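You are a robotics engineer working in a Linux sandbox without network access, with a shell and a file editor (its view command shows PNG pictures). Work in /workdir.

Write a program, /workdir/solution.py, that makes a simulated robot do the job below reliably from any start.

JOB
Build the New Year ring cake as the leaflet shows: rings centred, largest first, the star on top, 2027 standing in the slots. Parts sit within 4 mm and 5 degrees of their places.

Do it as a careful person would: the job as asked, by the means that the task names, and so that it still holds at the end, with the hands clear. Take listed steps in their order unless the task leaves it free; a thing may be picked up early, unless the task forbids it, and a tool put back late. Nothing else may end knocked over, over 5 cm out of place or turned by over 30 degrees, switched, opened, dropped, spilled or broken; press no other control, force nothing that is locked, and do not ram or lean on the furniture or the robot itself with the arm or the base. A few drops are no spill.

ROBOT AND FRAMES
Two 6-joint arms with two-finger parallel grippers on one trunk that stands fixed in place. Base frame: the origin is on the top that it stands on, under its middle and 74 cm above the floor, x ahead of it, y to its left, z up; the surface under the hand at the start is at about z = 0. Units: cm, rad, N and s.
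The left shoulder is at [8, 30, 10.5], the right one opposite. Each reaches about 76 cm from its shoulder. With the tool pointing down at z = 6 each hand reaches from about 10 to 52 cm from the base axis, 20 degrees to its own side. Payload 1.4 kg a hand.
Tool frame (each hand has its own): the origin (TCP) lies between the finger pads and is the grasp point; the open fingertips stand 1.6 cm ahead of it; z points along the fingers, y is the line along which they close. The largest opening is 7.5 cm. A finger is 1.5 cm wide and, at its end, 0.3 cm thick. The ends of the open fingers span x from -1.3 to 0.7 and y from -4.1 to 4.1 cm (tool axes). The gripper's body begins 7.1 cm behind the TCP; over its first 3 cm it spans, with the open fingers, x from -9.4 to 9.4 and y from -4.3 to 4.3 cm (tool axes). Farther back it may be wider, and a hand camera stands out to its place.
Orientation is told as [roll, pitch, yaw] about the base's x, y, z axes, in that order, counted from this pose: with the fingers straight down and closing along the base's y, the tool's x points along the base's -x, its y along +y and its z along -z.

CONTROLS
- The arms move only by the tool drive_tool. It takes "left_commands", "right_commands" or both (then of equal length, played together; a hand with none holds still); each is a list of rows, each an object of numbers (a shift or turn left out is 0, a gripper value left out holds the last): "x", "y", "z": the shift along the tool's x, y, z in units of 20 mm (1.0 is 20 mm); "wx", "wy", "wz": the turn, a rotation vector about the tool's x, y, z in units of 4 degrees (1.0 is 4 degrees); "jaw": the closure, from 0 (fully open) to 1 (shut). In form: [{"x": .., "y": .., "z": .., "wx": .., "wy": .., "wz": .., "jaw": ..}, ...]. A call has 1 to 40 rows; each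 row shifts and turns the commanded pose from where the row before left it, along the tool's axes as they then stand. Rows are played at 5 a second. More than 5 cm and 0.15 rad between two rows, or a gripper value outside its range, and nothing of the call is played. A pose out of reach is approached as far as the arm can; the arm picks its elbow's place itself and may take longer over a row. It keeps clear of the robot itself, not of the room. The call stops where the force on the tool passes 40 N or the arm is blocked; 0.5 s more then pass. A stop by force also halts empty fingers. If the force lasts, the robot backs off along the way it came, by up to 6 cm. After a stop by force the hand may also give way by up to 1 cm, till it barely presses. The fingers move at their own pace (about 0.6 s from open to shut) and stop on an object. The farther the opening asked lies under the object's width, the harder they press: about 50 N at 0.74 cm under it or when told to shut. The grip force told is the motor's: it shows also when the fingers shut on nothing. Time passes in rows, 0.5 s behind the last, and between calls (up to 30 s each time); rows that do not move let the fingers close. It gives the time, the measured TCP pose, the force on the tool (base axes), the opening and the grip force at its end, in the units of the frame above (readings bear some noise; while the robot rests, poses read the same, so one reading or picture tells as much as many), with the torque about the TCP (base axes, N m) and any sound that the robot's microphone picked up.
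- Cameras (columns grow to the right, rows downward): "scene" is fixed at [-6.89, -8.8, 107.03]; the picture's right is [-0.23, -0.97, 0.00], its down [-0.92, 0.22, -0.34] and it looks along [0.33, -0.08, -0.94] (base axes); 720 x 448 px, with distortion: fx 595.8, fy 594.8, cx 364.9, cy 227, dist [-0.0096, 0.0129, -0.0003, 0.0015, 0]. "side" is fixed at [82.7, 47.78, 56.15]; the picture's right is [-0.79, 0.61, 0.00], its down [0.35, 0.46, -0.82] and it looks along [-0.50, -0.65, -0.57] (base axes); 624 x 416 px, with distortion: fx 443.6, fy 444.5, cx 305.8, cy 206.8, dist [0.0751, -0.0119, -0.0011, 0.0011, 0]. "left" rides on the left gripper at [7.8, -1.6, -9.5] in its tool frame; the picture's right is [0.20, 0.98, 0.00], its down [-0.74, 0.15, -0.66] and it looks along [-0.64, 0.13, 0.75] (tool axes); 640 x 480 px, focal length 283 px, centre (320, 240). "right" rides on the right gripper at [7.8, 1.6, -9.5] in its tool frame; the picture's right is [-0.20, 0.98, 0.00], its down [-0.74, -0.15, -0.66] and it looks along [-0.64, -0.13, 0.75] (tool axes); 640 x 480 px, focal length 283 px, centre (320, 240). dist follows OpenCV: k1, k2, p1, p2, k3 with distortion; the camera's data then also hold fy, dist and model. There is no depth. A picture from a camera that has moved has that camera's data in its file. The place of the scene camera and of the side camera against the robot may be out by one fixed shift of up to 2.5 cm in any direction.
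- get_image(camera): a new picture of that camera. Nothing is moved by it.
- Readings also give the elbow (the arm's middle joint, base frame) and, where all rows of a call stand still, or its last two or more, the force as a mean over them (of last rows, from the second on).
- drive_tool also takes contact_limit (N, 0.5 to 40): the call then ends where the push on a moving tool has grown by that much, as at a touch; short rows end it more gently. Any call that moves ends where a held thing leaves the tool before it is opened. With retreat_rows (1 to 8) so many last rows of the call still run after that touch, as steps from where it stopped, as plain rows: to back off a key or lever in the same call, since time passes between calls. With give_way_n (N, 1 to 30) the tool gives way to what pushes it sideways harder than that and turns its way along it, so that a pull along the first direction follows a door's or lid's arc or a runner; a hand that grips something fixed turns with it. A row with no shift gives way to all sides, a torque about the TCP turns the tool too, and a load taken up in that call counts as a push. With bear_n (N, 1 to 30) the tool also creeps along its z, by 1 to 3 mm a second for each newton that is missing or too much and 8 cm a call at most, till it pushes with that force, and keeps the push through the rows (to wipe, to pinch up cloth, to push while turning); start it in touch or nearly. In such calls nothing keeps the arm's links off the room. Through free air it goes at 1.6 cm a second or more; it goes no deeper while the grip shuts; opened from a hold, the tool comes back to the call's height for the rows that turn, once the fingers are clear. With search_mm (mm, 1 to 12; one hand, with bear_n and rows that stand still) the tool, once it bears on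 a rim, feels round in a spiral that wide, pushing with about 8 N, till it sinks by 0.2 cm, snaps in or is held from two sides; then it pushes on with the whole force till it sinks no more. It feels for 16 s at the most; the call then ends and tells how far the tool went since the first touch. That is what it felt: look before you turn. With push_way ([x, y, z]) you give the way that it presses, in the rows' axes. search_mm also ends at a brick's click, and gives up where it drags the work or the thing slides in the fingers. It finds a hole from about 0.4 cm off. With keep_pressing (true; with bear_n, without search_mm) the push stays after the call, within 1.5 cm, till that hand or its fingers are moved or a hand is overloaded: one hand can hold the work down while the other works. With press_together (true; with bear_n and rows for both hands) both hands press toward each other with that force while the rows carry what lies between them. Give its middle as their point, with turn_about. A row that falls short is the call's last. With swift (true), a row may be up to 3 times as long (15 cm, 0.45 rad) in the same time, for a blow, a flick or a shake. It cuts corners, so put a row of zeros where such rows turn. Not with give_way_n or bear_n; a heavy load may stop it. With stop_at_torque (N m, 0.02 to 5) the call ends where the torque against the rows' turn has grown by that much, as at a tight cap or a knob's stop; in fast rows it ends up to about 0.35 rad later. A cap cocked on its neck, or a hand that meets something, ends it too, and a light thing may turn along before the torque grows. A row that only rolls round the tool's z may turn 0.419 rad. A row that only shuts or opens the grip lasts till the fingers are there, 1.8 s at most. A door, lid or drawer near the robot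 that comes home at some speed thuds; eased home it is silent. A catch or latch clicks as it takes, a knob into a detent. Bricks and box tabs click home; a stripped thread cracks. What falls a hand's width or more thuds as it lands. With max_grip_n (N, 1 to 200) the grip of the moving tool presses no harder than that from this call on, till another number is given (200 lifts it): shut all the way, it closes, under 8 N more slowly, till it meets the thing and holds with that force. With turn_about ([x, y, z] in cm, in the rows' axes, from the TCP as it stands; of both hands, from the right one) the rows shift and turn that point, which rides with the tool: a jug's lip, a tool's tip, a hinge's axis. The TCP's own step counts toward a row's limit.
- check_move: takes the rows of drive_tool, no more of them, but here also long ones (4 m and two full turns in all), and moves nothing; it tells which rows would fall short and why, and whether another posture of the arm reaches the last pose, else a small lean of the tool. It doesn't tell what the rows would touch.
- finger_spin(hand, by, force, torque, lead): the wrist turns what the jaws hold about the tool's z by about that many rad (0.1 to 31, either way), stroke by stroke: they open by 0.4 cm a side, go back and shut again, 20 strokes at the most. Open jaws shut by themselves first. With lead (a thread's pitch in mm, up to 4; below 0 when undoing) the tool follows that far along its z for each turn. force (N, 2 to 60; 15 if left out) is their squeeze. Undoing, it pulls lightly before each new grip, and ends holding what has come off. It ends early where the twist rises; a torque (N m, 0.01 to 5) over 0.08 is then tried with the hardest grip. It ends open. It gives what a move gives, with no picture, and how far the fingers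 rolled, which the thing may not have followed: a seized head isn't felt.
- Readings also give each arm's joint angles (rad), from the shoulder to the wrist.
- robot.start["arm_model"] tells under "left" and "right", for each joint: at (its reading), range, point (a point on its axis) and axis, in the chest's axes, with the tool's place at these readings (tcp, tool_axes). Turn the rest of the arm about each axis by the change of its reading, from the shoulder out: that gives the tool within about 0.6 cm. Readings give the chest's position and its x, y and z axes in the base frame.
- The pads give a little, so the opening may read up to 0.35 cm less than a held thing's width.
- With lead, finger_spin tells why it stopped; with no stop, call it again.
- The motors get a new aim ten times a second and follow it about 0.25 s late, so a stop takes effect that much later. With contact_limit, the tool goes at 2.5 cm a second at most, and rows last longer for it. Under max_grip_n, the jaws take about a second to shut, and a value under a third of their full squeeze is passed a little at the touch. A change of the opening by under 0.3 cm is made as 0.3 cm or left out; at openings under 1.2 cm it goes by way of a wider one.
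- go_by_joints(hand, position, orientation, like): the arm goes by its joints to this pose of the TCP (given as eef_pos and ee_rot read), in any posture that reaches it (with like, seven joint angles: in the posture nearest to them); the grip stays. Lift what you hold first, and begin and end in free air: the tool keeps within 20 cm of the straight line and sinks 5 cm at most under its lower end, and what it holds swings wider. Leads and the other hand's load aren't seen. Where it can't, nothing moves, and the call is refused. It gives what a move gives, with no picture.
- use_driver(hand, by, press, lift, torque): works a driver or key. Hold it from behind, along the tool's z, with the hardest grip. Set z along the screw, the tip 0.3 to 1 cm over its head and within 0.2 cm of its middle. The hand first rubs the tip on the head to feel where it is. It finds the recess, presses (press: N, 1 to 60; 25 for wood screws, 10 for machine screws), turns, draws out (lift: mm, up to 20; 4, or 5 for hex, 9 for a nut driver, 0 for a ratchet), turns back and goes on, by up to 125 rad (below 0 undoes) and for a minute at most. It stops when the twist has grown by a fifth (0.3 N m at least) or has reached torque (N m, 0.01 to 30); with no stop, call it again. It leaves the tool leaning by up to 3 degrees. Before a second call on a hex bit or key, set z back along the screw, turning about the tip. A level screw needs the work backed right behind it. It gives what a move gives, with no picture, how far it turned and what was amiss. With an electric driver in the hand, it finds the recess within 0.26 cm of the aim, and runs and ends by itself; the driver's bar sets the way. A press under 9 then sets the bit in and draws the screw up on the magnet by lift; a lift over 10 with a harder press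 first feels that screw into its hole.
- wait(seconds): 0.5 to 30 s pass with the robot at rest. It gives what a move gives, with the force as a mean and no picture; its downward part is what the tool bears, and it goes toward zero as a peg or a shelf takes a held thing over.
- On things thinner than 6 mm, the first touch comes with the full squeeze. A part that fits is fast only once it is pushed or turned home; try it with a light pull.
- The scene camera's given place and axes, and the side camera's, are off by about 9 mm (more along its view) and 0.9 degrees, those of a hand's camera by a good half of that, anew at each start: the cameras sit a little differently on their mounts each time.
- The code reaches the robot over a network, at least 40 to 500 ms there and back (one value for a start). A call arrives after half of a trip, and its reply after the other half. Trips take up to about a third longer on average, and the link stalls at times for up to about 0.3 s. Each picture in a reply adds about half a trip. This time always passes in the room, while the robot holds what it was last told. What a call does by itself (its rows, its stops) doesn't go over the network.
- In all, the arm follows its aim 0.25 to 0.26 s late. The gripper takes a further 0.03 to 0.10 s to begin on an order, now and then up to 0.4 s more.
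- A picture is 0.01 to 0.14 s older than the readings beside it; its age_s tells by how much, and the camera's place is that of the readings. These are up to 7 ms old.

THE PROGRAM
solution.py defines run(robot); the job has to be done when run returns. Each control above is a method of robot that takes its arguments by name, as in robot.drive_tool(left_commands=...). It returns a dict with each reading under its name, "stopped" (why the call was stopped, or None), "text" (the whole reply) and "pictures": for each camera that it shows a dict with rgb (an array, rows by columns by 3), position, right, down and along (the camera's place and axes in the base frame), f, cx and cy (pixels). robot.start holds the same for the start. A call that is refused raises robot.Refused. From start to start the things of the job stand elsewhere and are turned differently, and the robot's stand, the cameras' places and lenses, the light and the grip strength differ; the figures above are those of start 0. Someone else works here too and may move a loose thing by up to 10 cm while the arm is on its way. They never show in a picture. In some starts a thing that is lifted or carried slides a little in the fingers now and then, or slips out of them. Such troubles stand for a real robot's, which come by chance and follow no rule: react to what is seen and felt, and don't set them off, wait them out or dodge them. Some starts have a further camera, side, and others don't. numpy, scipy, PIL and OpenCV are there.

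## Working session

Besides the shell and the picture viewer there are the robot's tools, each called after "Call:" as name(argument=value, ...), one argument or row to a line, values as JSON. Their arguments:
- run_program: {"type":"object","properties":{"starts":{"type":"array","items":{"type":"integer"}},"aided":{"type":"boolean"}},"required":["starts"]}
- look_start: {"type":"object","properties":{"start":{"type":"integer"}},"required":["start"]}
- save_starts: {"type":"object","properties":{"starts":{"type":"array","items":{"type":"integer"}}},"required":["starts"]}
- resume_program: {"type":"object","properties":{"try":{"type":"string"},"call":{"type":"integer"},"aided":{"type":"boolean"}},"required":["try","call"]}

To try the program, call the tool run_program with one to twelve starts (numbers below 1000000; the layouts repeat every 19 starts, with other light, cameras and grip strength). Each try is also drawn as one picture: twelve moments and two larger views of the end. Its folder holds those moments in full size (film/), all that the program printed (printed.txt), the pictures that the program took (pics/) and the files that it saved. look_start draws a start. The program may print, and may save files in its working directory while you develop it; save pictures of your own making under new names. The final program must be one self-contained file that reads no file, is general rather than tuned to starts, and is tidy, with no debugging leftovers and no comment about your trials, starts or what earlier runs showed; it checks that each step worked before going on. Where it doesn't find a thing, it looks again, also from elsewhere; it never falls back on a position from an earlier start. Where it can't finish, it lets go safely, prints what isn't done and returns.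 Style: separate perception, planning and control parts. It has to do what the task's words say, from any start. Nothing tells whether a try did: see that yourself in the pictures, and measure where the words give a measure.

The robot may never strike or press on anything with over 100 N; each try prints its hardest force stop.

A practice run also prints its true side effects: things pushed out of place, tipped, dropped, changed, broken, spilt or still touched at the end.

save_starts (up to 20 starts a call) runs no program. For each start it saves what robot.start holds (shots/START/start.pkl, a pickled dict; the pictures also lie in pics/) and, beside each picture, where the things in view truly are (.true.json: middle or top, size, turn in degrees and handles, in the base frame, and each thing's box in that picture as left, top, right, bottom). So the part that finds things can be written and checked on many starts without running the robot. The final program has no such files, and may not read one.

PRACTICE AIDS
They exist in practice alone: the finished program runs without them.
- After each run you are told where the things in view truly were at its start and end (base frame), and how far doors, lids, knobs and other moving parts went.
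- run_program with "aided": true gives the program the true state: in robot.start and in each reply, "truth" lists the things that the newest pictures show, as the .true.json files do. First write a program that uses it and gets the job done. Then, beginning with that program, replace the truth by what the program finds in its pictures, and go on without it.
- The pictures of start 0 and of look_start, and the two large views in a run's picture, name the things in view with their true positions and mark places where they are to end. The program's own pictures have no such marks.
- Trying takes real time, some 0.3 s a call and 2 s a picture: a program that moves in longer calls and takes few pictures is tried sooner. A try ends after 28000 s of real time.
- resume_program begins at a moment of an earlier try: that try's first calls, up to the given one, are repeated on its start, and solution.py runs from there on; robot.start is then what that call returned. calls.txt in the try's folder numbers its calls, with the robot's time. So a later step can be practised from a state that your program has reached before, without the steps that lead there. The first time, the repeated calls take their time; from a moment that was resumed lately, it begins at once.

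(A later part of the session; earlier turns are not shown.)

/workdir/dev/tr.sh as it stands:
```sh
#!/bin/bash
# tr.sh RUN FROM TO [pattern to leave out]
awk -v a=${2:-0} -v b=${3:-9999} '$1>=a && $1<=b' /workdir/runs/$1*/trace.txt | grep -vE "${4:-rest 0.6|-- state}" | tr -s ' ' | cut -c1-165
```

```bash
cd /workdir; dev/tr.sh 049_start219 170 300; echo ......; dev/tr.sh 049_start219 540 1000 | cut -c1-150
```

```text
 171 heading -90.5 -92.0 ring 0.84/108 ring 0.93/181 ring 0.89/163 ring 0.75/107 ring 0.91/133
 171 the 16.0 cm ring right cost 1.4 width 1.5 pitch -0.2 [26.06 9.7 0.4 ] -> [ 40.98 -24.93 1.2 ]
 176 #28 rest 1.5 0.91/227 step [-0. 0.23 0.65] err [0.06 0.43 0.65] T1/0 
 182 #29 rest 0.4 0.92/193 step [ 0.02 -0.06 0.06] err [0.08 0.37 0.72] T1/0 
 188 lowered to 0.05 [-1. -4.3 0.8]
 191 #30 held 0.82 1.40/3 [ 0.04 -0.07 0.08 -0.01 0.01 0.02 0.92] err [-0.18 0.84 0.71] T1/0 
 198 #31 held 0.83 1.40/2 [ 0.04 -0.08 0.03 -0.03 -0.02 0.02 0.93] err [-0.06 0.38 0.95] T67/66 
 204 #32 held 0.86 1.40/3 [ 0.06 -0.05 0.01 -0.05 -0.05 0.01 0.9 ] err [0.27 0.19 0.69] T66/67 OFF [-3.59 -2.83] z-2.4 T67 Y266
 204 seat [ 0.07 -0.17 0.06] board 0.77/40
 212 #33 held 0.90 1.40/2 [-0.01 -0.07 -0.09 -0.01 0.01 0.01 0.9 ] err [0.39 0.48 0. ] T0/1 OFF [ 0.01 -0.23] z0.0 T1 Y-68
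 212 seat [-0.23 -0.03 0.13] board 1.00/57
 217 #34 held 0.90 1.40/2 [-0.01 -0.09 -0.14 -0. 0. 0.01 0.9 ] err [0.43 0.37 0.01] T0/1 OFF [-0.19 0.07] z-0.1 T1 Y-68
 217 seat [-0.17 -0.14 0.13] board 1.00/70
 221 #35 held 0.87 1.33/3 [-0. -0.08 -0.11 0. 0.01 0.01 0.87] err [0.45 0.51 0.07] T0/0 OFF [-0.09 -0.03] z0.0 T0 Y-67
 221 seat [-0.16 -0.17 0.21] board 1.00/69
 224 #36 held 0.65 1.33/3 [-0.01 -0.1 -0.2 -0. -0.01 0.01 0.87] err [0.64 0.58 0.04] T0/2 OFF [-0.09 -0.03] z-0.1 T2 Y-68
 224 seat [-0.16 -0.09 0.12] board 1.00/61
 224 tip 0.47 hover 0.10
 229 #37 rest 0.5 0.87/222 step [ 0.12 0.1 -0.14] err [ 0.05 0.02 -0.02] T0/0 OFF [-0.09 -0.03] z0.0 T0 Y-68
 229 stacked 16.0 0.90/227 [-0.11 0.08] err [0.05 0.03 0. ] T0/0
 229 judged [-0.04 0. 0. ] board 1.00/118
 229 the 14.8 cm ring right cost 2.7 width 1.5 pitch -0.4 [ 48.81 -62.05 0.4 ] -> [ 40.98 -24.93 2.6 ]
 235 #38 rest 1.5 0.88/207 step [ 0.65 -0.73 0.87] err [ 0.44 -0.6 0.87] T1/0 
 235 !! Trouble: the right arm cannot reach
 235 the 14.8 cm ring right cost 3.2 width 1.5 pitch -0.5 [ 49.46 -62.78 1.27] -> [ 40.98 -24.93 2.6 ]
 238 #39 rest 1.5 0.92/153 step [-0.42 0.08 -0.16] err [ 0.02 -0.53 0.71] T1/0 
 243 #40 rest 0.4 0.86/120 step [ 0.03 0.18 -0.14] err [ 0.05 -0.35 0.56] T1/0 
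 248 lowered to 0.06 [-2. 0.5 3.9]
 251 #41 held 0.78 1.45/2 [ 0.14 0.03 0.06 -0.02 -0.02 -0.03 0.95] err [-0.13 -0.44 0.54] T1/0 
 259 #42 held 0.89 1.36/3 [ 0.13 0.03 -0.05 -0.01 -0.03 -0.03 0.9 ] err [-0.27 -0.4 1.22] T66/66 
 265 #43 held 0.84 1.36/3 [ 0.13 0.01 -0.02 -0.01 -0.03 -0.03 0.89] err [ 0.09 -0.4 0.64] T65/66 OFF [-3.79 4.07] z-1.7 T66 Y88
 265 seat [0. 0. 0.] board 1.00/8
 272 #44 held 0.77 1.33/2 [ 0.14 -0.01 -0.08 -0.03 -0.01 -0.02 0.88] err [ 0.39 -0.74 -0.19] T1/0 OFF [-1.19 1.37] z0.1 T0 Y65
 272 seat [-0.23 -0.13 0.09] board 0.75/38
 278 #45 held 0.69 1.33/2 [ 0.14 0.05 -0.24 -0.01 -0. -0. 0.9 ] err [ 0.2 -0.56 -0.16] T0/0 OFF [-0.29 -0.13] z0.1 T0 Y66
 278 seat [-0.22 -0.06 0.06] board 0.71/34
 281 #46 held 0.77 1.33/2 [ 0.14 0.08 -0.29 -0. -0. 0.02 0.89] err [ 0.3 -0.43 -0.09] T0/0 OFF [-0.09 -0.23] z0.1 T0 Y66
 281 seat [-0.21 0.06 0.16] board 0.70/33
 284 #47 held 0.72 1.33/2 [ 0.14 0.1 -0.37 -0.02 -0. 0.02 0.9 ] err [ 0.22 -0.41 -0.22] T1/1 OFF [-0.09 -0.13] z0.0 T1 Y65
 284 seat [-0.22 0.03 0.1 ] board 0.70/33
 284 tip 0.53 hover 0.10
 289 #48 rest 0.5 0.75/127 step [ 0.22 -0.14 -0.13] err [-0. -0.05 -0.03] T0/0 OFF [-0.09 -0.13] z0.0 T0 Y65
 289 stacked 14.8 0.75/126 [0.11 0.03] err [-0.07 0.02 0. ] T0/0
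 289 stacked 16.0 0.81/57 [ 0.52 -1.2 ] err [0.42 1.11 0. ] T0/0
 289 judged [-0.16 -0.1 0. ] board 0.83/53
 289 look_at [ 40.98 -24.93 2.6 ] 0
 294 look_at [ 40.98 -24.93 2.6 ] 1
 299 inspected #50 16.0:0.22 14.8:0.13
 299 the 13.6 cm ring right cost 1.1 width 1.5 pitch -0.1 [42.16 -2.2 0.4 ] -> [ 40.98 -24.93 4. ]
......
 542 #92 held 0.71 1.40/2 [ 0.24 0.04 0.2 -0.02 0.01 0.01 0.9 ] err [ 0.17 -0.31 -0.01] T1/0 OFF [ 0.01 -0.03] z0.0 T0 Y-45
 542 seat [-0.04 -0. 0.14] board 0.76/44
 545 #93 held 0.73 1.40/2 [ 0.23 0.04 0.17 -0.04 0.01 0.02 0.9 ] err [ 0.09 -0.35 -0. ] T2/2 OFF [ 0.11 -0.03] z0.0 T2 Y-45
 545 seat [-0.05 -0. 0.13] board 0.76/45
 545 tip 0.40 hover 0.22
 550 #94 rest 0.5 0.72/145 step [ 0.17 -0.11 -0.26] err [-0.04 -0.18 -0.13] T0/0 OFF [ 0.11 -0.03] z0.0 T0 Y-44
 550 stacked 10.0 0.72/143 [0.05 0.01] err [-0.05 -0.02 -0. ] T0/0
 550 stacked 11.2 0.58/67 [-0.04 -0. ] err [ 0. -0.01 0. ] T0/0
 550 judged [ 0.06 -0.04 0. ] board 0.86/83
 550 the 8.8 cm ring right cost 0.1 width 1.5 pitch -0.1 [26.06 9.7 0.4 ] -> [ 40.98 -24.93 9.6 ]
 555 #95 rest 1.5 0.88/156 step [-0.07 0.2 0.52] err [0. 0.4 0.52] T1/0 
 563 #96 rest 0.4 0.91/144 step [-0.01 -0.11 0.12] err [-0. 0.29 0.64] T1/0 
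 567 lowered to 0.00 [ 2.3 6.8 -0.2]
 570 #97 held 0.89 1.45/2 [ 0.08 -0.07 -0.14 -0.01 0.02 0.03 0.92] err [-0.31 0.32 0.61] T1/0 
 572 #98 held 0.91 1.45/2 [ 0.06 -0.09 -0.21 -0.03 0.02 0.04 0.92] err [-0.21 0.33 0.49] T2/1 
 579 #99 held 0.78 1.45/2 [ 0.09 -0.12 -0.11 -0.03 -0.01 0.01 0.91] err [-0.2 0.13 -0.19] T2/2 OFF [-0.19 0.07] z1.5 T2 Y-35
 579 seat [ 0.02 -0.09 0.01] board 0.73/67
 582 #100 held 0.89 1.45/2 [ 0.1 -0.12 -0.09 -0.02 0. 0.01 0.9 ] err [-0.25 0.23 -0. ] T1/2 OFF [ 0.11 -0.03] z-0.1 T2 Y-34
 582 seat [ 0.02 -0.06 0.11] board 0.79/68
 582 tip 0.31 hover 0.20
 587 #101 rest 0.5 0.78/143 step [ 0.18 0.06 -0.36] err [ 0.08 -0.02 -0.25] T0/0 OFF [ 0.11 -0.03] z0.0 T0 Y-34
 587 stacked 8.8 0.78/142 [-0.08 0.04] err [-0. 0.05 -0. ] T0/0
 587 stacked 10.0 0.54/61 [-0.03 -0.03] err [-0.04 -0.06 -0. ] T0/0
 587 judged [0.1 0.02 0. ] board 0.75/79
 587 the 7.6 cm ring right cost 0.7 width 1.5 pitch -0.2 [ 48.87 -62. 0.4 ] -> [ 40.98 -24.93 11. ]
 593 #102 rest 1.5 0.87/138 step [ 0.32 -0.73 0.49] err [ 0.17 -0.55 0.49] T1/0 
 595 #103 rest 0.4 0.86/127 step [ 0.32 -0.34 0.59] err [ 0.48 -0.89 1.08] T1/0 
 601 lowered to -0.39 [12.1 -9.4 1.9]
 604 #104 held 0.88 1.27/6 [-0.04 -0.08 -0.16 0.01 0.01 0.01 0.83] err [0.11 0.06 0.59] T1/1 
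 610 #105 held 0.92 1.27/6 [-0.04 -0.08 -0.15 0.01 0.01 0.01 0.83] err [ 0.14 -0.08 0.77] T0/2 OFF [ 3.11 -38.33] z-9.6 T2 Y-24
 616 #106 held 0.89 1.27/6 [-0.05 -0.07 -0.12 0.01 0.01 0.02 0.83] err [ 0.15 -0.01 0.38] T1/0 OFF [ 3.51 -38.83] z-10.6 T0 Y-24
 620 #107 held 0.89 1.27/6 [-0.04 -0.08 -0.08 0.01 0.02 0.02 0.84] err [0.07 0.1 0.36] T1/0 OFF [ 3.21 -38.53] z-10.6 T0 Y-25
 620 tip 0.57 hover 0.20
 625 !! Trouble: the right arm cannot reach
 625 the 7.6 cm ring right cost 0.4 width 1.5 pitch -0.2 [ 44.47 -63.77 0.4 ] -> [ 40.98 -24.93 11. ]
 627 #108 rest 1.5 0.90/148 step [ 0.35 -0.1 0.52] err [ 0.19 -0.44 0.52] T1/0 
 632 #109 rest 0.4 0.89/134 step [-0.19 -0.04 0.04] err [-0. -0.47 0.56] T1/0 
 635 lowered to 0.03 [ 7.2 -5.5 3. ]
 638 #110 held 0.91 1.15/7 [-0.02 -0.07 0.06 0.01 0.02 0.02 0.78] err [0.18 0.14 0.37] T1/0 
 641 #111 held 0.94 1.13/6 [-0.03 -0.07 0.05 0.01 0.03 0.02 0.78] err [0.29 0.12 0.47] T1/1 
 647 #112 held 0.85 1.15/5 [ 0.12 -0.1 0.18 0.01 0.01 0.01 0.77] err [-0.11 0.72 -0.11] T1/1 OFF [-0.09 -0.03] z1.9 T1 Y7
 647 seat [ 0.04 -0.02 0.05] board 0.71/56
 649 #113 held 0.81 1.15/7 [ 0.12 -0.1 0.19 0.02 0. 0.02 0.76] err [-0.05 0.76 0.02] T1/1 OFF [ 0.11 -0.13] z0.5 T1 Y7
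 649 seat [ 0.04 -0.02 0.14] board 0.75/54
 649 tip 0.30 hover 0.44
 654 #114 rest 0.5 0.59/98 step [ 0.34 0.27 -0.55] err [ 0.28 0.29 -0.41] T0/0 OFF [ 0.11 -0.13] z0.0 T0 Y7
 654 stacked 7.6 0.48/80 [-0.04 -0.09] err [-0.05 0.55 -0. ] T0/0
 654 stacked 8.8 0.48/49 [-0.04 -0.1 ] err [-0.01 0.15 -0. ] T0/0
 654 judged [0.02 0.35 0. ] board 0.64/61
 654 the 7.6 cm ring right cost 0.3 width 1.5 pitch -0.2 [ 41. -24.58 11. ] -> [ 40.98 -24.93 11. ]
 657 #115 rest 1.5 0.58/96 step [ 0.18 -0.13 -0.11] err [ 0.08 0.34 -0.11] T0/0 
 657 stacked 7.6 0.59/98 [-0.05 -0.01] err [ 0.07 0.34 -0. ] T0/0
 657 stacked 8.8 0.54/54 [-0.01 0.14] err [ 0.06 -0.08 -0. ] T0/0
 660 #116 rest 0.4 0.54/86 step [ 0.32 -0.13 -0.62] err [ 0.38 0.22 -0.62] T1/0 
 660 #116 rest 0.8 0.55/87 step [ 0.38 -0.13 -0.69] err [ 0.43 0.23 -0.69] T2/0 
 660 stacked 7.6 0.49/77 [-0.07 -0.15] err [-0.02 0.29 -0. ] T0/0
 660 stacked 8.8 0.59/57 [0.08 0.1 ] err [-0.03 -0.08 -0. ] T0/0
 666 lowered to -0.05 [1.2 0.2 2.1]
 670 #117 held 0.82 1.20/4 [ 0.26 0.02 0.15 0.01 -0. 0.01 0.8 ] err [-0.22 0.41 0.03] T0/0 OFF [ 0.21 -1.03] z0.0 T0 Y8
 670 #118 held 0.83 1.20/4 [ 0.26 0.03 0.15 0.01 -0. 0.01 0.8 ] err [-0.23 0.51 0.03] T0/0 OFF [ 0.21 -1.13] z0.0 T0 Y8
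 670 seat [0. 0. 0.] board 0.65/45
 673 #119 held 0.77 1.20/4 [ 0.26 0.03 0.16 0.01 -0. 0.02 0.8 ] err [-0.16 0.49 0.01] T0/0 OFF [ 0.11 -1.13] z0.1 T0 Y7
 673 seat [0. 0. 0.] board 0.63/44
 673 tip 0.39 hover 0.21
 678 #120 rest 0.5 0.51/85 step [ 0.23 -0.49 -0.12] err [ 0.06 0.42 -0.12] T0/0 OFF [ 0.11 -0.93] z0.0 T0 Y8
 678 #120 rest 1.0 0.53/88 step [ 0.25 -0.48 -0.16] err [ 0.09 0.42 -0.16] T1/0 OFF [ 0.11 -0.93] z0.0 T0 Y8
 678 !! Trouble: the 7.6 cm ring is not where it was
 678 look_at [ 40.98 -24.93 5.4 ] 0
 682 look_at [ 40.98 -24.93 8.2 ] 1
 687 look_at [ 40.98 -24.93 5.4 ] 2
 691 look_at [ 40.98 -24.93 8.2 ] 3
 701 inspected #124 16.0:0.20 14.8:0.10 13.6:0.22 12.4:0.08 11.2:0.05 10.0:LOST 8.8:LOST 7.6:LOST
 701 look_at [ 41.04 -24.97 8.2 ] 0
 712 look_at [ 41.04 -24.97 8.2 ] 1
 718 #126 recognise 7.6:52/24/3/27 7.6:44/-11/0/12 7.6:52/-6/5/-6 7.6:11/25/0/25 7.6:51/-1/12/-13
 718 found the 7.6 cm ring [ 41.28 -25.59 10.67] Y5 err [ 0.18 0.26 -0.33] T0/0
 718 look_at [ 41.04 -24.97 8.2 ] 2
 744 #127 recognise
 760 look_at [ 43.6 -26. 0.4] 0
 766 look_at [ 43.6 -26. 0.4] 1
 777 #130 recognise
 777 look_at [ 43.6 -26. 0.4] 2
 793 #131 recognise
 810 look_at [ 28. -16.8 0.4] 0
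 818 look_at [ 28. -16.8 0.4] 1
 823 #134 recognise
 823 look_at [ 28. -16.8 0.4] 2
 836 #135 recognise
 846 look_at [ 50.8 -24. 0.4] 0
 851 look_at [ 50.8 -24. 0.4] 1
 856 #138 recognise 8.8:0/-7/-6/15
 856 look_at [ 50.8 -24. 0.4] 2
 874 #139 recognise
 899 look_at [46.8 -3.6 0.4] 0
 915 look_at [46.8 -3.6 0.4] 1
 920 #142 recognise
 920 look_at [46.8 -3.6 0.4] 2
 935 #143 recognise 10.0:-46/6/16/-40
 935 !! Trouble: the 10.0 cm ring is nowhere to be seen
 935 look_at [ 40.98 -24.93 5.4 ] 0
 951 look_at [ 40.98 -24.93 6.8 ] 1
 955 look_at [ 40.98 -24.93 5.4 ] 2
 961 look_at [ 40.98 -24.93 6.8 ] 3
 968 inspected #147 16.0:0.21 14.8:0.11 13.6:0.25 12.4:0.08 11.2:0.05 10.0:LOST 8.8:LOST 7.6:1.07
 968 look_at [ 41.04 -24.97 8.2 ] 0
 975 look_at [ 41.04 -24.97 8.2 ] 1
 980 #149 recognise
 980 look_at [ 41.04 -24.97 8.2 ] 2
 994 #150 recognise 8.8:0/8/2/33 8.8:6/8/7/32
```

```bash
cd /workdir; cat src/40_* src/44_* 
```

```text
# ======================================================================================
# Perception: pictures and the fitting of outlines
# ======================================================================================

DOUGH_HUE = np.array([0.34, 0.62])


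def blurred(image, sigma=0.7):
    return cv2.GaussianBlur(image.astype(np.float32), (0, 0), sigma)


class View:
    """A picture, its camera's pose in the world, the pixels that the hand hides, and spheres
    (x, y, z, radius) that stand for other things that may be in the way."""

    def __init__(self, picture, pose):
        self.rgb = picture["rgb"].astype(np.float32)
        self.pose = pose
        self.focal = np.array([picture["f"], picture.get("fy", picture["f"])])
        self.centre = np.array([picture["cx"], picture["cy"]]) - 0.5
        self.distortion = picture.get("dist", [0.0, 0.0])
        self.hidden = np.ones(self.rgb.shape[:2], np.uint8)
        self.hidden[4:-4, 4:-4] = 0
        self.blockers = np.zeros((0, 4))

    @property
    def eye(self):
        return origin(self.pose)

    def moved(self, correction=np.eye(4)):
        """A copy with a corrected pose, in which more can be hidden."""
        view = copy.copy(self)
        view.pose, view.hidden = correction @ self.pose, self.hidden.copy()
        return view

    def among(self, parts):
        """A copy in which these parts hide what lies behind them."""
        view = copy.copy(self)
        view.blockers = np.vstack([self.blockers] + [part.body(part.pose) for part in parts])
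        return view

    def unblocked(self, points):
        rays, centres = points - self.eye, self.blockers[:, :3] - self.eye
        depths = unit(rays) @ centres.T
        pierced = length(centres) ** 2 - depths ** 2 < self.blockers[:, 3] ** 2
        return ~(pierced & (depths < length(rays)[:, None] - 0.5)).any(1)

    @cached_property
    def colour(self):
        return blurred(self.rgb, 0.5)

    @cached_property
    def warmth(self):
        """Red against blue, free of shading: high on cake and gold, low on slate and trays."""
        red, blue = self.rgb[..., 0], self.rgb[..., 2]
        return blurred((red - blue) / (red + blue + 20))

    @cached_property
    def slate(self):
        """1 on what is dark and cold."""
        return np.clip(1.5 - self.warmth / 0.06, 0, 1) * np.clip(3.5 - self.brightness / 0.2, 0, 1)

    @cached_property
    def glow(self):
        """Red less blue in linear light, in which a blurred edge keeps its place."""
        linear = (self.rgb / 255) ** 2.2
        return blurred(linear[..., 0] - linear[..., 2])

    @cached_property
    def hue(self):
        """Red against green and green against blue, as logarithms."""
        levels = np.log(blurred(self.rgb) + 6)
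        return levels[..., :2] - levels[..., 1:]

    @cached_property
    def levels(self):
        return np.log(blurred(self.rgb, 0.6) + 25)

    @cached_property
    def dough(self):
        """About 1 on the rings, half that on gold and wood, and 0 on grey and in deep shade."""
        tint = np.clip((self.hue / DOUGH_HUE).min(2), 0, 1.2)
        lit = np.percentile(self.brightness[tint >= np.percentile(tint, 90)], 70)
        return tint * np.clip(2 * self.brightness / lit - 0.5, 0, 1)

    @cached_property
    def blue(self):
        return np.log(blurred(self.rgb[..., 2], 0.6) + 20)

    @cached_property
    def cocoa(self):
        """High on what is dark and reddish."""
        return self.hue @ np.float32([0.8, -0.3]) - 0.4 * np.log(blurred(self.rgb[..., 1]) + 20)

    @cached_property
    def golden(self):
        return self.hue[..., 1] - 0.5 * self.hue[..., 0]

    @cached_property
    def icing(self):
        """High on and near thin white lines."""
        lines = cv2.morphologyEx(self.blue, cv2.MORPH_TOPHAT, np.ones((7, 7), np.uint8))
        return blurred(np.clip(lines / 0.3, 0, 1), 2.0)

    @cached_property
    def brightness(self):
        return blurred(self.rgb.max(2) / 255, 0.6)

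    @cached_property
    def edge_maps(self):
        """For eight directions, how clearly an edge across them is near: finely and roughly."""
        slopes = np.stack([cv2.Sobel(self.levels, -1, *order) / 4 for order in ((1, 0), (0, 1))], -1)
        size = length(slopes.reshape(*slopes.shape[:2], 6)) + 1e-6
        alignments = length(np.swapaxes(slopes @ np.float32(circle(16)[:8, :2].T), 2, 3))
        edges = (alignments / size[..., None]) ** 8 * np.clip(size / 0.15 - 0.4, 0, 1)[..., None]
        maps = np.array([blurred(cv2.dilate(edges, np.ones((width, width))), 0.5 * width + 0.5)
                         for width in (1, 3)])
        return maps - 0.7 * maps.mean(-1, keepdims=True)

    def pixels(self, points):
        local = apply(inverse(self.pose), points)
        flat = local[..., :2] / np.maximum(local[..., 2:], 0.5)
        if self.distortion[0]:
            square = np.minimum((flat ** 2).sum(-1, keepdims=True), 1.5)
            flat = flat * (1 + self.distortion[0] * square + self.distortion[1] * square ** 2)
        return flat * self.focal + self.centre

    def indices(self, pixels):
        rows, columns = self.hidden.shape
        return (np.clip(pixels[..., 1] + 0.5, 0, rows - 1).astype(int),
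                np.clip(pixels[..., 0] + 0.5, 0, columns - 1).astype(int))

    def nearest(self, image, pixels):
        return image[self.indices(pixels)]

    def sample(self, image, pixels):
        return cv2.remap(image, pixels.astype(np.float32), None, cv2.INTER_LINEAR,
                         borderMode=cv2.BORDER_REPLICATE)

    def shows(self, pixels):
        return self.nearest(self.hidden, pixels) == 0

    def hide(self, points, border=3):
        """Marks the pixels that a convex body with these corners covers."""
        hull = cv2.convexHull(np.clip(self.pixels(points), -3000, 3000).round().astype(np.int32))
        cv2.fillPoly(self.hidden, [hull], 1)
        cv2.polylines(self.hidden, [hull], True, 1, 2 * border + 1)

    def hide_hand(self, tool, opening):
        for sign, names in itertools.product((-1, 1), (
                ("tip", "nail", "knee", "heel", "back"),
                ("knee", "shoulder", "back", "root", "far root", "far shoulder"))):
            corners = np.array([FINGER[name] for name in names])
            self.hide(apply(tool, (corners + (0, opening / 2, 0)) * (1, sign, 1)))
        self.hide(apply(tool, np.stack(grid((-8.8, 0.0), (-6.5, 6.5), (-12.0, -5.4)), -1)))


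@dataclass
class Outline:
    """Points on a thing's edges, the edges' directions, the way inward and each edge's kind."""

    points: np.ndarray
    along: np.ndarray
    inward: np.ndarray
    kind: np.ndarray = 0

    def __post_init__(self):
        self.kind = np.broadcast_to(self.kind, len(self.points))

    @staticmethod
    def line(start, end, inward, count, trim=0.1, kind=0):
        start, end = np.array(start, float), np.array(end, float)
        shares = trim + (1 - 2 * trim) * (np.arange(count) + 0.5) / count
        return Outline(start + np.outer(shares, end - start),
                       np.tile(unit(end - start), (count, 1)), np.tile(inward, (count, 1)), kind)

    @staticmethod
    def join(pieces):
        return Outline(*map(np.concatenate, zip(*(vars(piece).values() for piece in pieces))))

    def __getitem__(self, chosen):
        return Outline(*(values[chosen] for values in vars(self).values()))

    def thinned(self, count):
        return self[np.linspace(0, len(self.points) - 1, min(count, len(self.points))).astype(int)]

    def seen_in(self, view, pose):
        """The pixels of the points, and unit normals there that point inward."""
        pixels = view.pixels(apply(pose, self.points))
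        along = unit(view.pixels(apply(pose, self.points + 0.01 * self.along)) - pixels)
        inward = view.pixels(apply(pose, self.points + 0.01 * self.inward)) - pixels
        normals = along[:, ::-1] * (1, -1)
        return pixels, normals * np.where((normals * inward).sum(1) < 0, -1, 1)[:, None]


def outline_in(view, model, pose):
    """What the view shows of a model's outline."""
    outline = model.outline(apply(np.linalg.inv(pose), view.eye))
    points = apply(pose, outline.points)
    return outline[view.shows(view.pixels(points)) & view.unblocked(points)]


@dataclass
class Fit:
    """A measured pose, and how many of the outline's visible points bear it out."""

    pose: np.ndarray
    values: np.ndarray
    covariance: np.ndarray = None
    count: int = 0
    share: float = 0.0
    support: float = 0.0

    @property
    def sound(self):
        return self.share > 0.55 and self.count > 25


def scan(view, image, pixels, normals, reach, margin):
    """The image along each normal, in half pixels, out to reach and a margin more."""
    offsets = np.arange(-reach - margin, reach + margin + 0.01, 0.5)
    return view.sample(image, pixels[:, None] + normals[:, None] * offsets[:, None])


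def find_peaks(values):
    """For each scan, the offset (px) of its peak from its middle, and the peak's height."""
    best = values.argmax(1)
    inner = np.clip(best, 1, values.shape[1] - 2)
    before, peak, after = (values[np.arange(len(best)), inner + k] for k in (-1, 0, 1))
    fraction = np.clip(0.5 * (before - after) / np.minimum(before - 2 * peak + after, -1e-9), -1, 1)
    return (inner + fraction - (values.shape[1] - 1) / 2) / 2, np.where(best == inner, peak, 0.0)


def find_steps(view, image, pixels, normals, reach):
    profile = scan(view, image, pixels, normals, reach, 1)
    return find_peaks(profile[:, 4:] - profile[:, :-4])


def centred(view, pixels, normals, offsets):
    """The offsets, moved to where the colour is half way between the edge's two sides."""
    colours = scan(view, view.colour, pixels + normals * offsets[:, None], normals, 2, 0)
    colours = colours - colours[:, :1]
    shares = (colours * colours[:, -1:]).sum(-1) / ((colours[:, -1:] ** 2).sum(-1) + 1e-6)
    return offsets + 2 - np.trapezoid(np.clip(shares, 0, 1), dx=0.5)


def around(pose):
    return lambda values: pose @ from_step(values)


def fit_outline(view, model, place, spread, reaches, values=None):
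    """Moves a model till its outline lies on the picture's edges.

    place gives the model's pose for some values, which are expected within spread of zero.
    reaches are the distances (px) within which edges are sought, round by round.
    """
    spread = np.asarray(spread, float)
    values = np.zeros(len(spread)) if values is None else values
    stiffness = np.diag(spread ** -2)
    for reach in reaches:
        pose = place(values)
        outline = outline_in(view, model, pose)
        if len(outline.points) < 8:
            return Fit(pose, values)
        pixels, normals = outline.seen_in(view, pose)
        offsets, found = model.edges(view, pose, outline, pixels, normals, reach)
        targets = pixels + normals * offsets[:, None]
        scale = max(model.roughness, reach / 5)
        for _ in range(4):
            poses = place(values + 1e-4 * np.eye(len(values) + 1, len(values), -1))
            errors = ((targets - view.pixels(apply(poses, outline.points))) * normals).sum(-1)
            error, slope = errors[0], (errors[0] - errors[1:]) / 1e-4
            weighted = slope * found / (1 + (error / scale) ** 2) / (2 * scale) ** 2
            information = weighted @ slope.T + stiffness
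            values = values + np.linalg.solve(information, weighted @ error - stiffness @ values)
    agreeing = found & (np.abs(error) < 2 * model.roughness)
    closeness = found / (1 + (error / model.roughness / 1.5) ** 2)
    return Fit(place(values), values, np.linalg.inv(information), agreeing.sum(), agreeing.mean(),
               closeness.sum() * closeness.mean())


def joint_score(views, model, poses, **options):
    """How well the views together show the model, at poses that are much like the first."""
    def score(view):
        outline = model.outline(apply(np.linalg.inv(poses[0]), view.eye))
        outline = outline[view.unblocked(apply(poses[0], outline.points))].thinned(130)
        return model.score(view, outline, poses, **options)

    return sum(map(score, views))


def search(views, model, place, spread, leads=1):
    """The values within spread for which the model scores best, by ever narrower draws
    about each of the best first ones."""
    def draw(best, share, count):
        drawn = best[np.arange(count) % len(best)]
        drawn = np.vstack([best, drawn + random.normal(size=drawn.shape) * spread * share])
        return drawn[np.argsort(-joint_score(views, model, place(drawn)))]

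    random = np.random.default_rng(0)
    first = draw(np.zeros((1, len(spread))), 1.0, 2000)
    return [draw(draw(first[lead:4 * leads:leads], 0.35, 600)[:8], 0.12, 400)[0]
            for lead in range(leads)]


def best_of(fits):
    return max(fits, key=lambda fit: fit.support)


def mean_shown(view, pixels, values):
    """The mean over the points in view; at least half of all points count."""
    shown = view.shows(pixels)
    return (values * shown).sum(-1) / np.maximum(shown.sum(-1), 0.5 * shown.shape[-1] + 1e-9)


def edge_match(view, outline, poses, roughly):
    """For poses that are turned alike, how well edges of the picture run along the outline."""
    _, normals = outline.seen_in(view, poses[0])
    directions = np.round(np.arctan2(normals[:, 1], normals[:, 0]) * 8 / np.pi).astype(int) % 8
    pixels = view.pixels(apply(poses, outline.points))
    return mean_shown(view, pixels, view.edge_maps[int(roughly)][(*view.indices(pixels), directions)])


def contrast(view, image, outline, poses, depth, limits=(-np.inf, np.inf)):
    """For each pose, the mean rise of the image across the outline."""
    inner, outer = (view.pixels(apply(poses, outline.points + sign * depth * outline.inward))
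                    for sign in (1, -1))
    rise = np.clip(view.nearest(image, inner) - view.nearest(image, outer), *limits)
    return mean_shown(view, inner, rise * view.shows(outer))


# ======================================================================================
# Perception: rings
# ======================================================================================

SILHOUETTE, ICING = 0, 1


def likeness(hues, hue):
    """1 for the given hue, falling to 0 for others."""
    return np.exp(-0.5 * (((hues - hue) / (0.11, 0.2)) ** 2).sum(-1))


class RingModel:
    """The inner and outer silhouette of a ring, and the wave of icing round its outside."""

    roughness = 0.6
    SECTION = np.array([(-0.15, 0.0), (-0.01, 0.2), (0.0, 0.8), (-0.45, 1.4),
                        (-1.18, 1.4), (-1.52, 0.82), (-1.5, 0.22), (-1.32, 0.0)])
    WAVE = np.array([(0.01, 0.28), (0.06, 0.47), (0.01, 0.83), (-0.2, 1.21), (-0.33, 1.35)])

    def __init__(self, ring):
        self.radius = ring.radius
        self.middle = ring.middle
        self.waves = ring.waves
        self.radial = circle(int(30 + 9 * ring.radius))
        self.crest = self.radial * ring.middle + RING_HEIGHT * UP

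    def silhouette(self, eye):
        section = self.SECTION + (self.radius, 0)
        radius, height = section.T
        bearing = np.arctan2(radius - (self.radial @ eye)[:, None], eye[2] - height)
        pieces = []
        for sign in (1, -1):
            touched = section[(sign * bearing).argmax(1)]
            points = self.radial * touched[:, :1] + UP * touched[:, 1:]
            along = unit(np.roll(points, -1, 0) - np.roll(points, 1, 0))
            slope = sign * (sign * bearing).max(1)[:, None]
            inward = -sign * (self.radial * np.cos(slope) + UP * np.sin(slope))
            pieces.append(Outline(points, along, inward, SILHOUETTE))
        return Outline.join(pieces)

    def icing(self, eye):
        radial = circle(8 * self.waves)
        offset, height = np.tile(self.WAVE[[2, 3, 4, 3, 2, 1, 0, 1]].T, self.waves)
        corners = radial * (self.radius + offset)[:, None] + np.outer(height, UP)
        points = (corners + np.roll(corners, -1, 0)) / 2
        along = unit(np.roll(corners, -1, 0) - corners)
        outward = unit(points - radial * self.middle - 0.6 * UP)
        wave = Outline(points, along, np.cross(along, outward), ICING)
        return wave[(outward * unit(eye - points)).sum(1) > 0.25]

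    def outline(self, eye):
        outline = Outline.join([self.silhouette(eye), self.icing(eye)])
        rays = outline.points + np.multiply.outer(np.arange(0.8, 2 * self.radius, 0.4),
                                                  unit(eye - outline.points))
        from_core = np.hypot(length(rays[..., :2]) - self.middle, rays[..., 2] - RING_HEIGHT / 2)
        return outline[from_core.min(0) > 0.64]

    def edges(self, view, pose, outline, pixels, normals, reach):
        crest = view.pixels(apply(pose, self.crest))
        hues = view.nearest(view.hue, crest)[view.shows(crest)]
        hues = np.vstack([hues[likeness(hues, DOUGH_HUE) > 0.2], DOUGH_HUE])
        dough = np.sqrt(likeness(scan(view, view.hue, pixels, normals, reach, 1),
                                 np.median(hues, 0)))
        levels = scan(view, view.levels, pixels, normals, reach, 1)
        offsets, rise = find_peaks(0.5 * (dough[:, 4:] - dough[:, :-4])
                                   + length(levels[:, 4:] - levels[:, :-4]))
        blue = scan(view, view.blue, pixels, normals, reach, 3)
        lines, height = find_peaks(blue[:, 6:-6] - np.maximum(blue[:, :-12], blue[:, 12:]))
        icing = outline.kind == ICING
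        return np.where(icing, lines, offsets), np.where(icing, height > 0.12, rise > 0.15)

    def score(self, view, outline, poses, roughly=False):
        pixels = view.pixels(apply(poses, outline.points[outline.kind == ICING]))
        icing = mean_shown(view, pixels, view.nearest(view.icing, pixels))
        rim = outline[outline.kind == SILHOUETTE]
        if roughly:
            pixels = view.pixels(apply(poses, rim.points + 0.35 * rim.inward))
            dough = mean_shown(view, pixels, np.minimum(view.nearest(view.dough, pixels), 0.7))
            return edge_match(view, rim, poses, roughly) + 0.5 * dough + 0.2 * icing
        return (0.7 * contrast(view, view.dough, rim, poses, 0.3) + 0.4 * icing
                + contrast(view, view.levels[..., 0], rim, poses, 0.25, (0.0, 0.8)))

    def seek(self, view, place, spread):
        """Fits the ring where it is expected and where a search finds it, and takes the
        best fit. The last value turns its icing."""
        def fit(values):
            scores = self.score(view, outline_in(view, self, place(values)), place(values + turns))
            return fit_outline(view, self, place, np.r_[spread[:-1], 10.0], (8, 5, 3, 2),
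                               values + turns[scores.argmax()])

        turns = np.outer(np.arange(16) * np.pi / 8 / self.waves, np.eye(len(spread))[-1])
        found = search([view], self, place, np.r_[spread[:-1], np.pi / self.waves], 3)
        return best_of(map(fit, [0 * spread, *found]))
```

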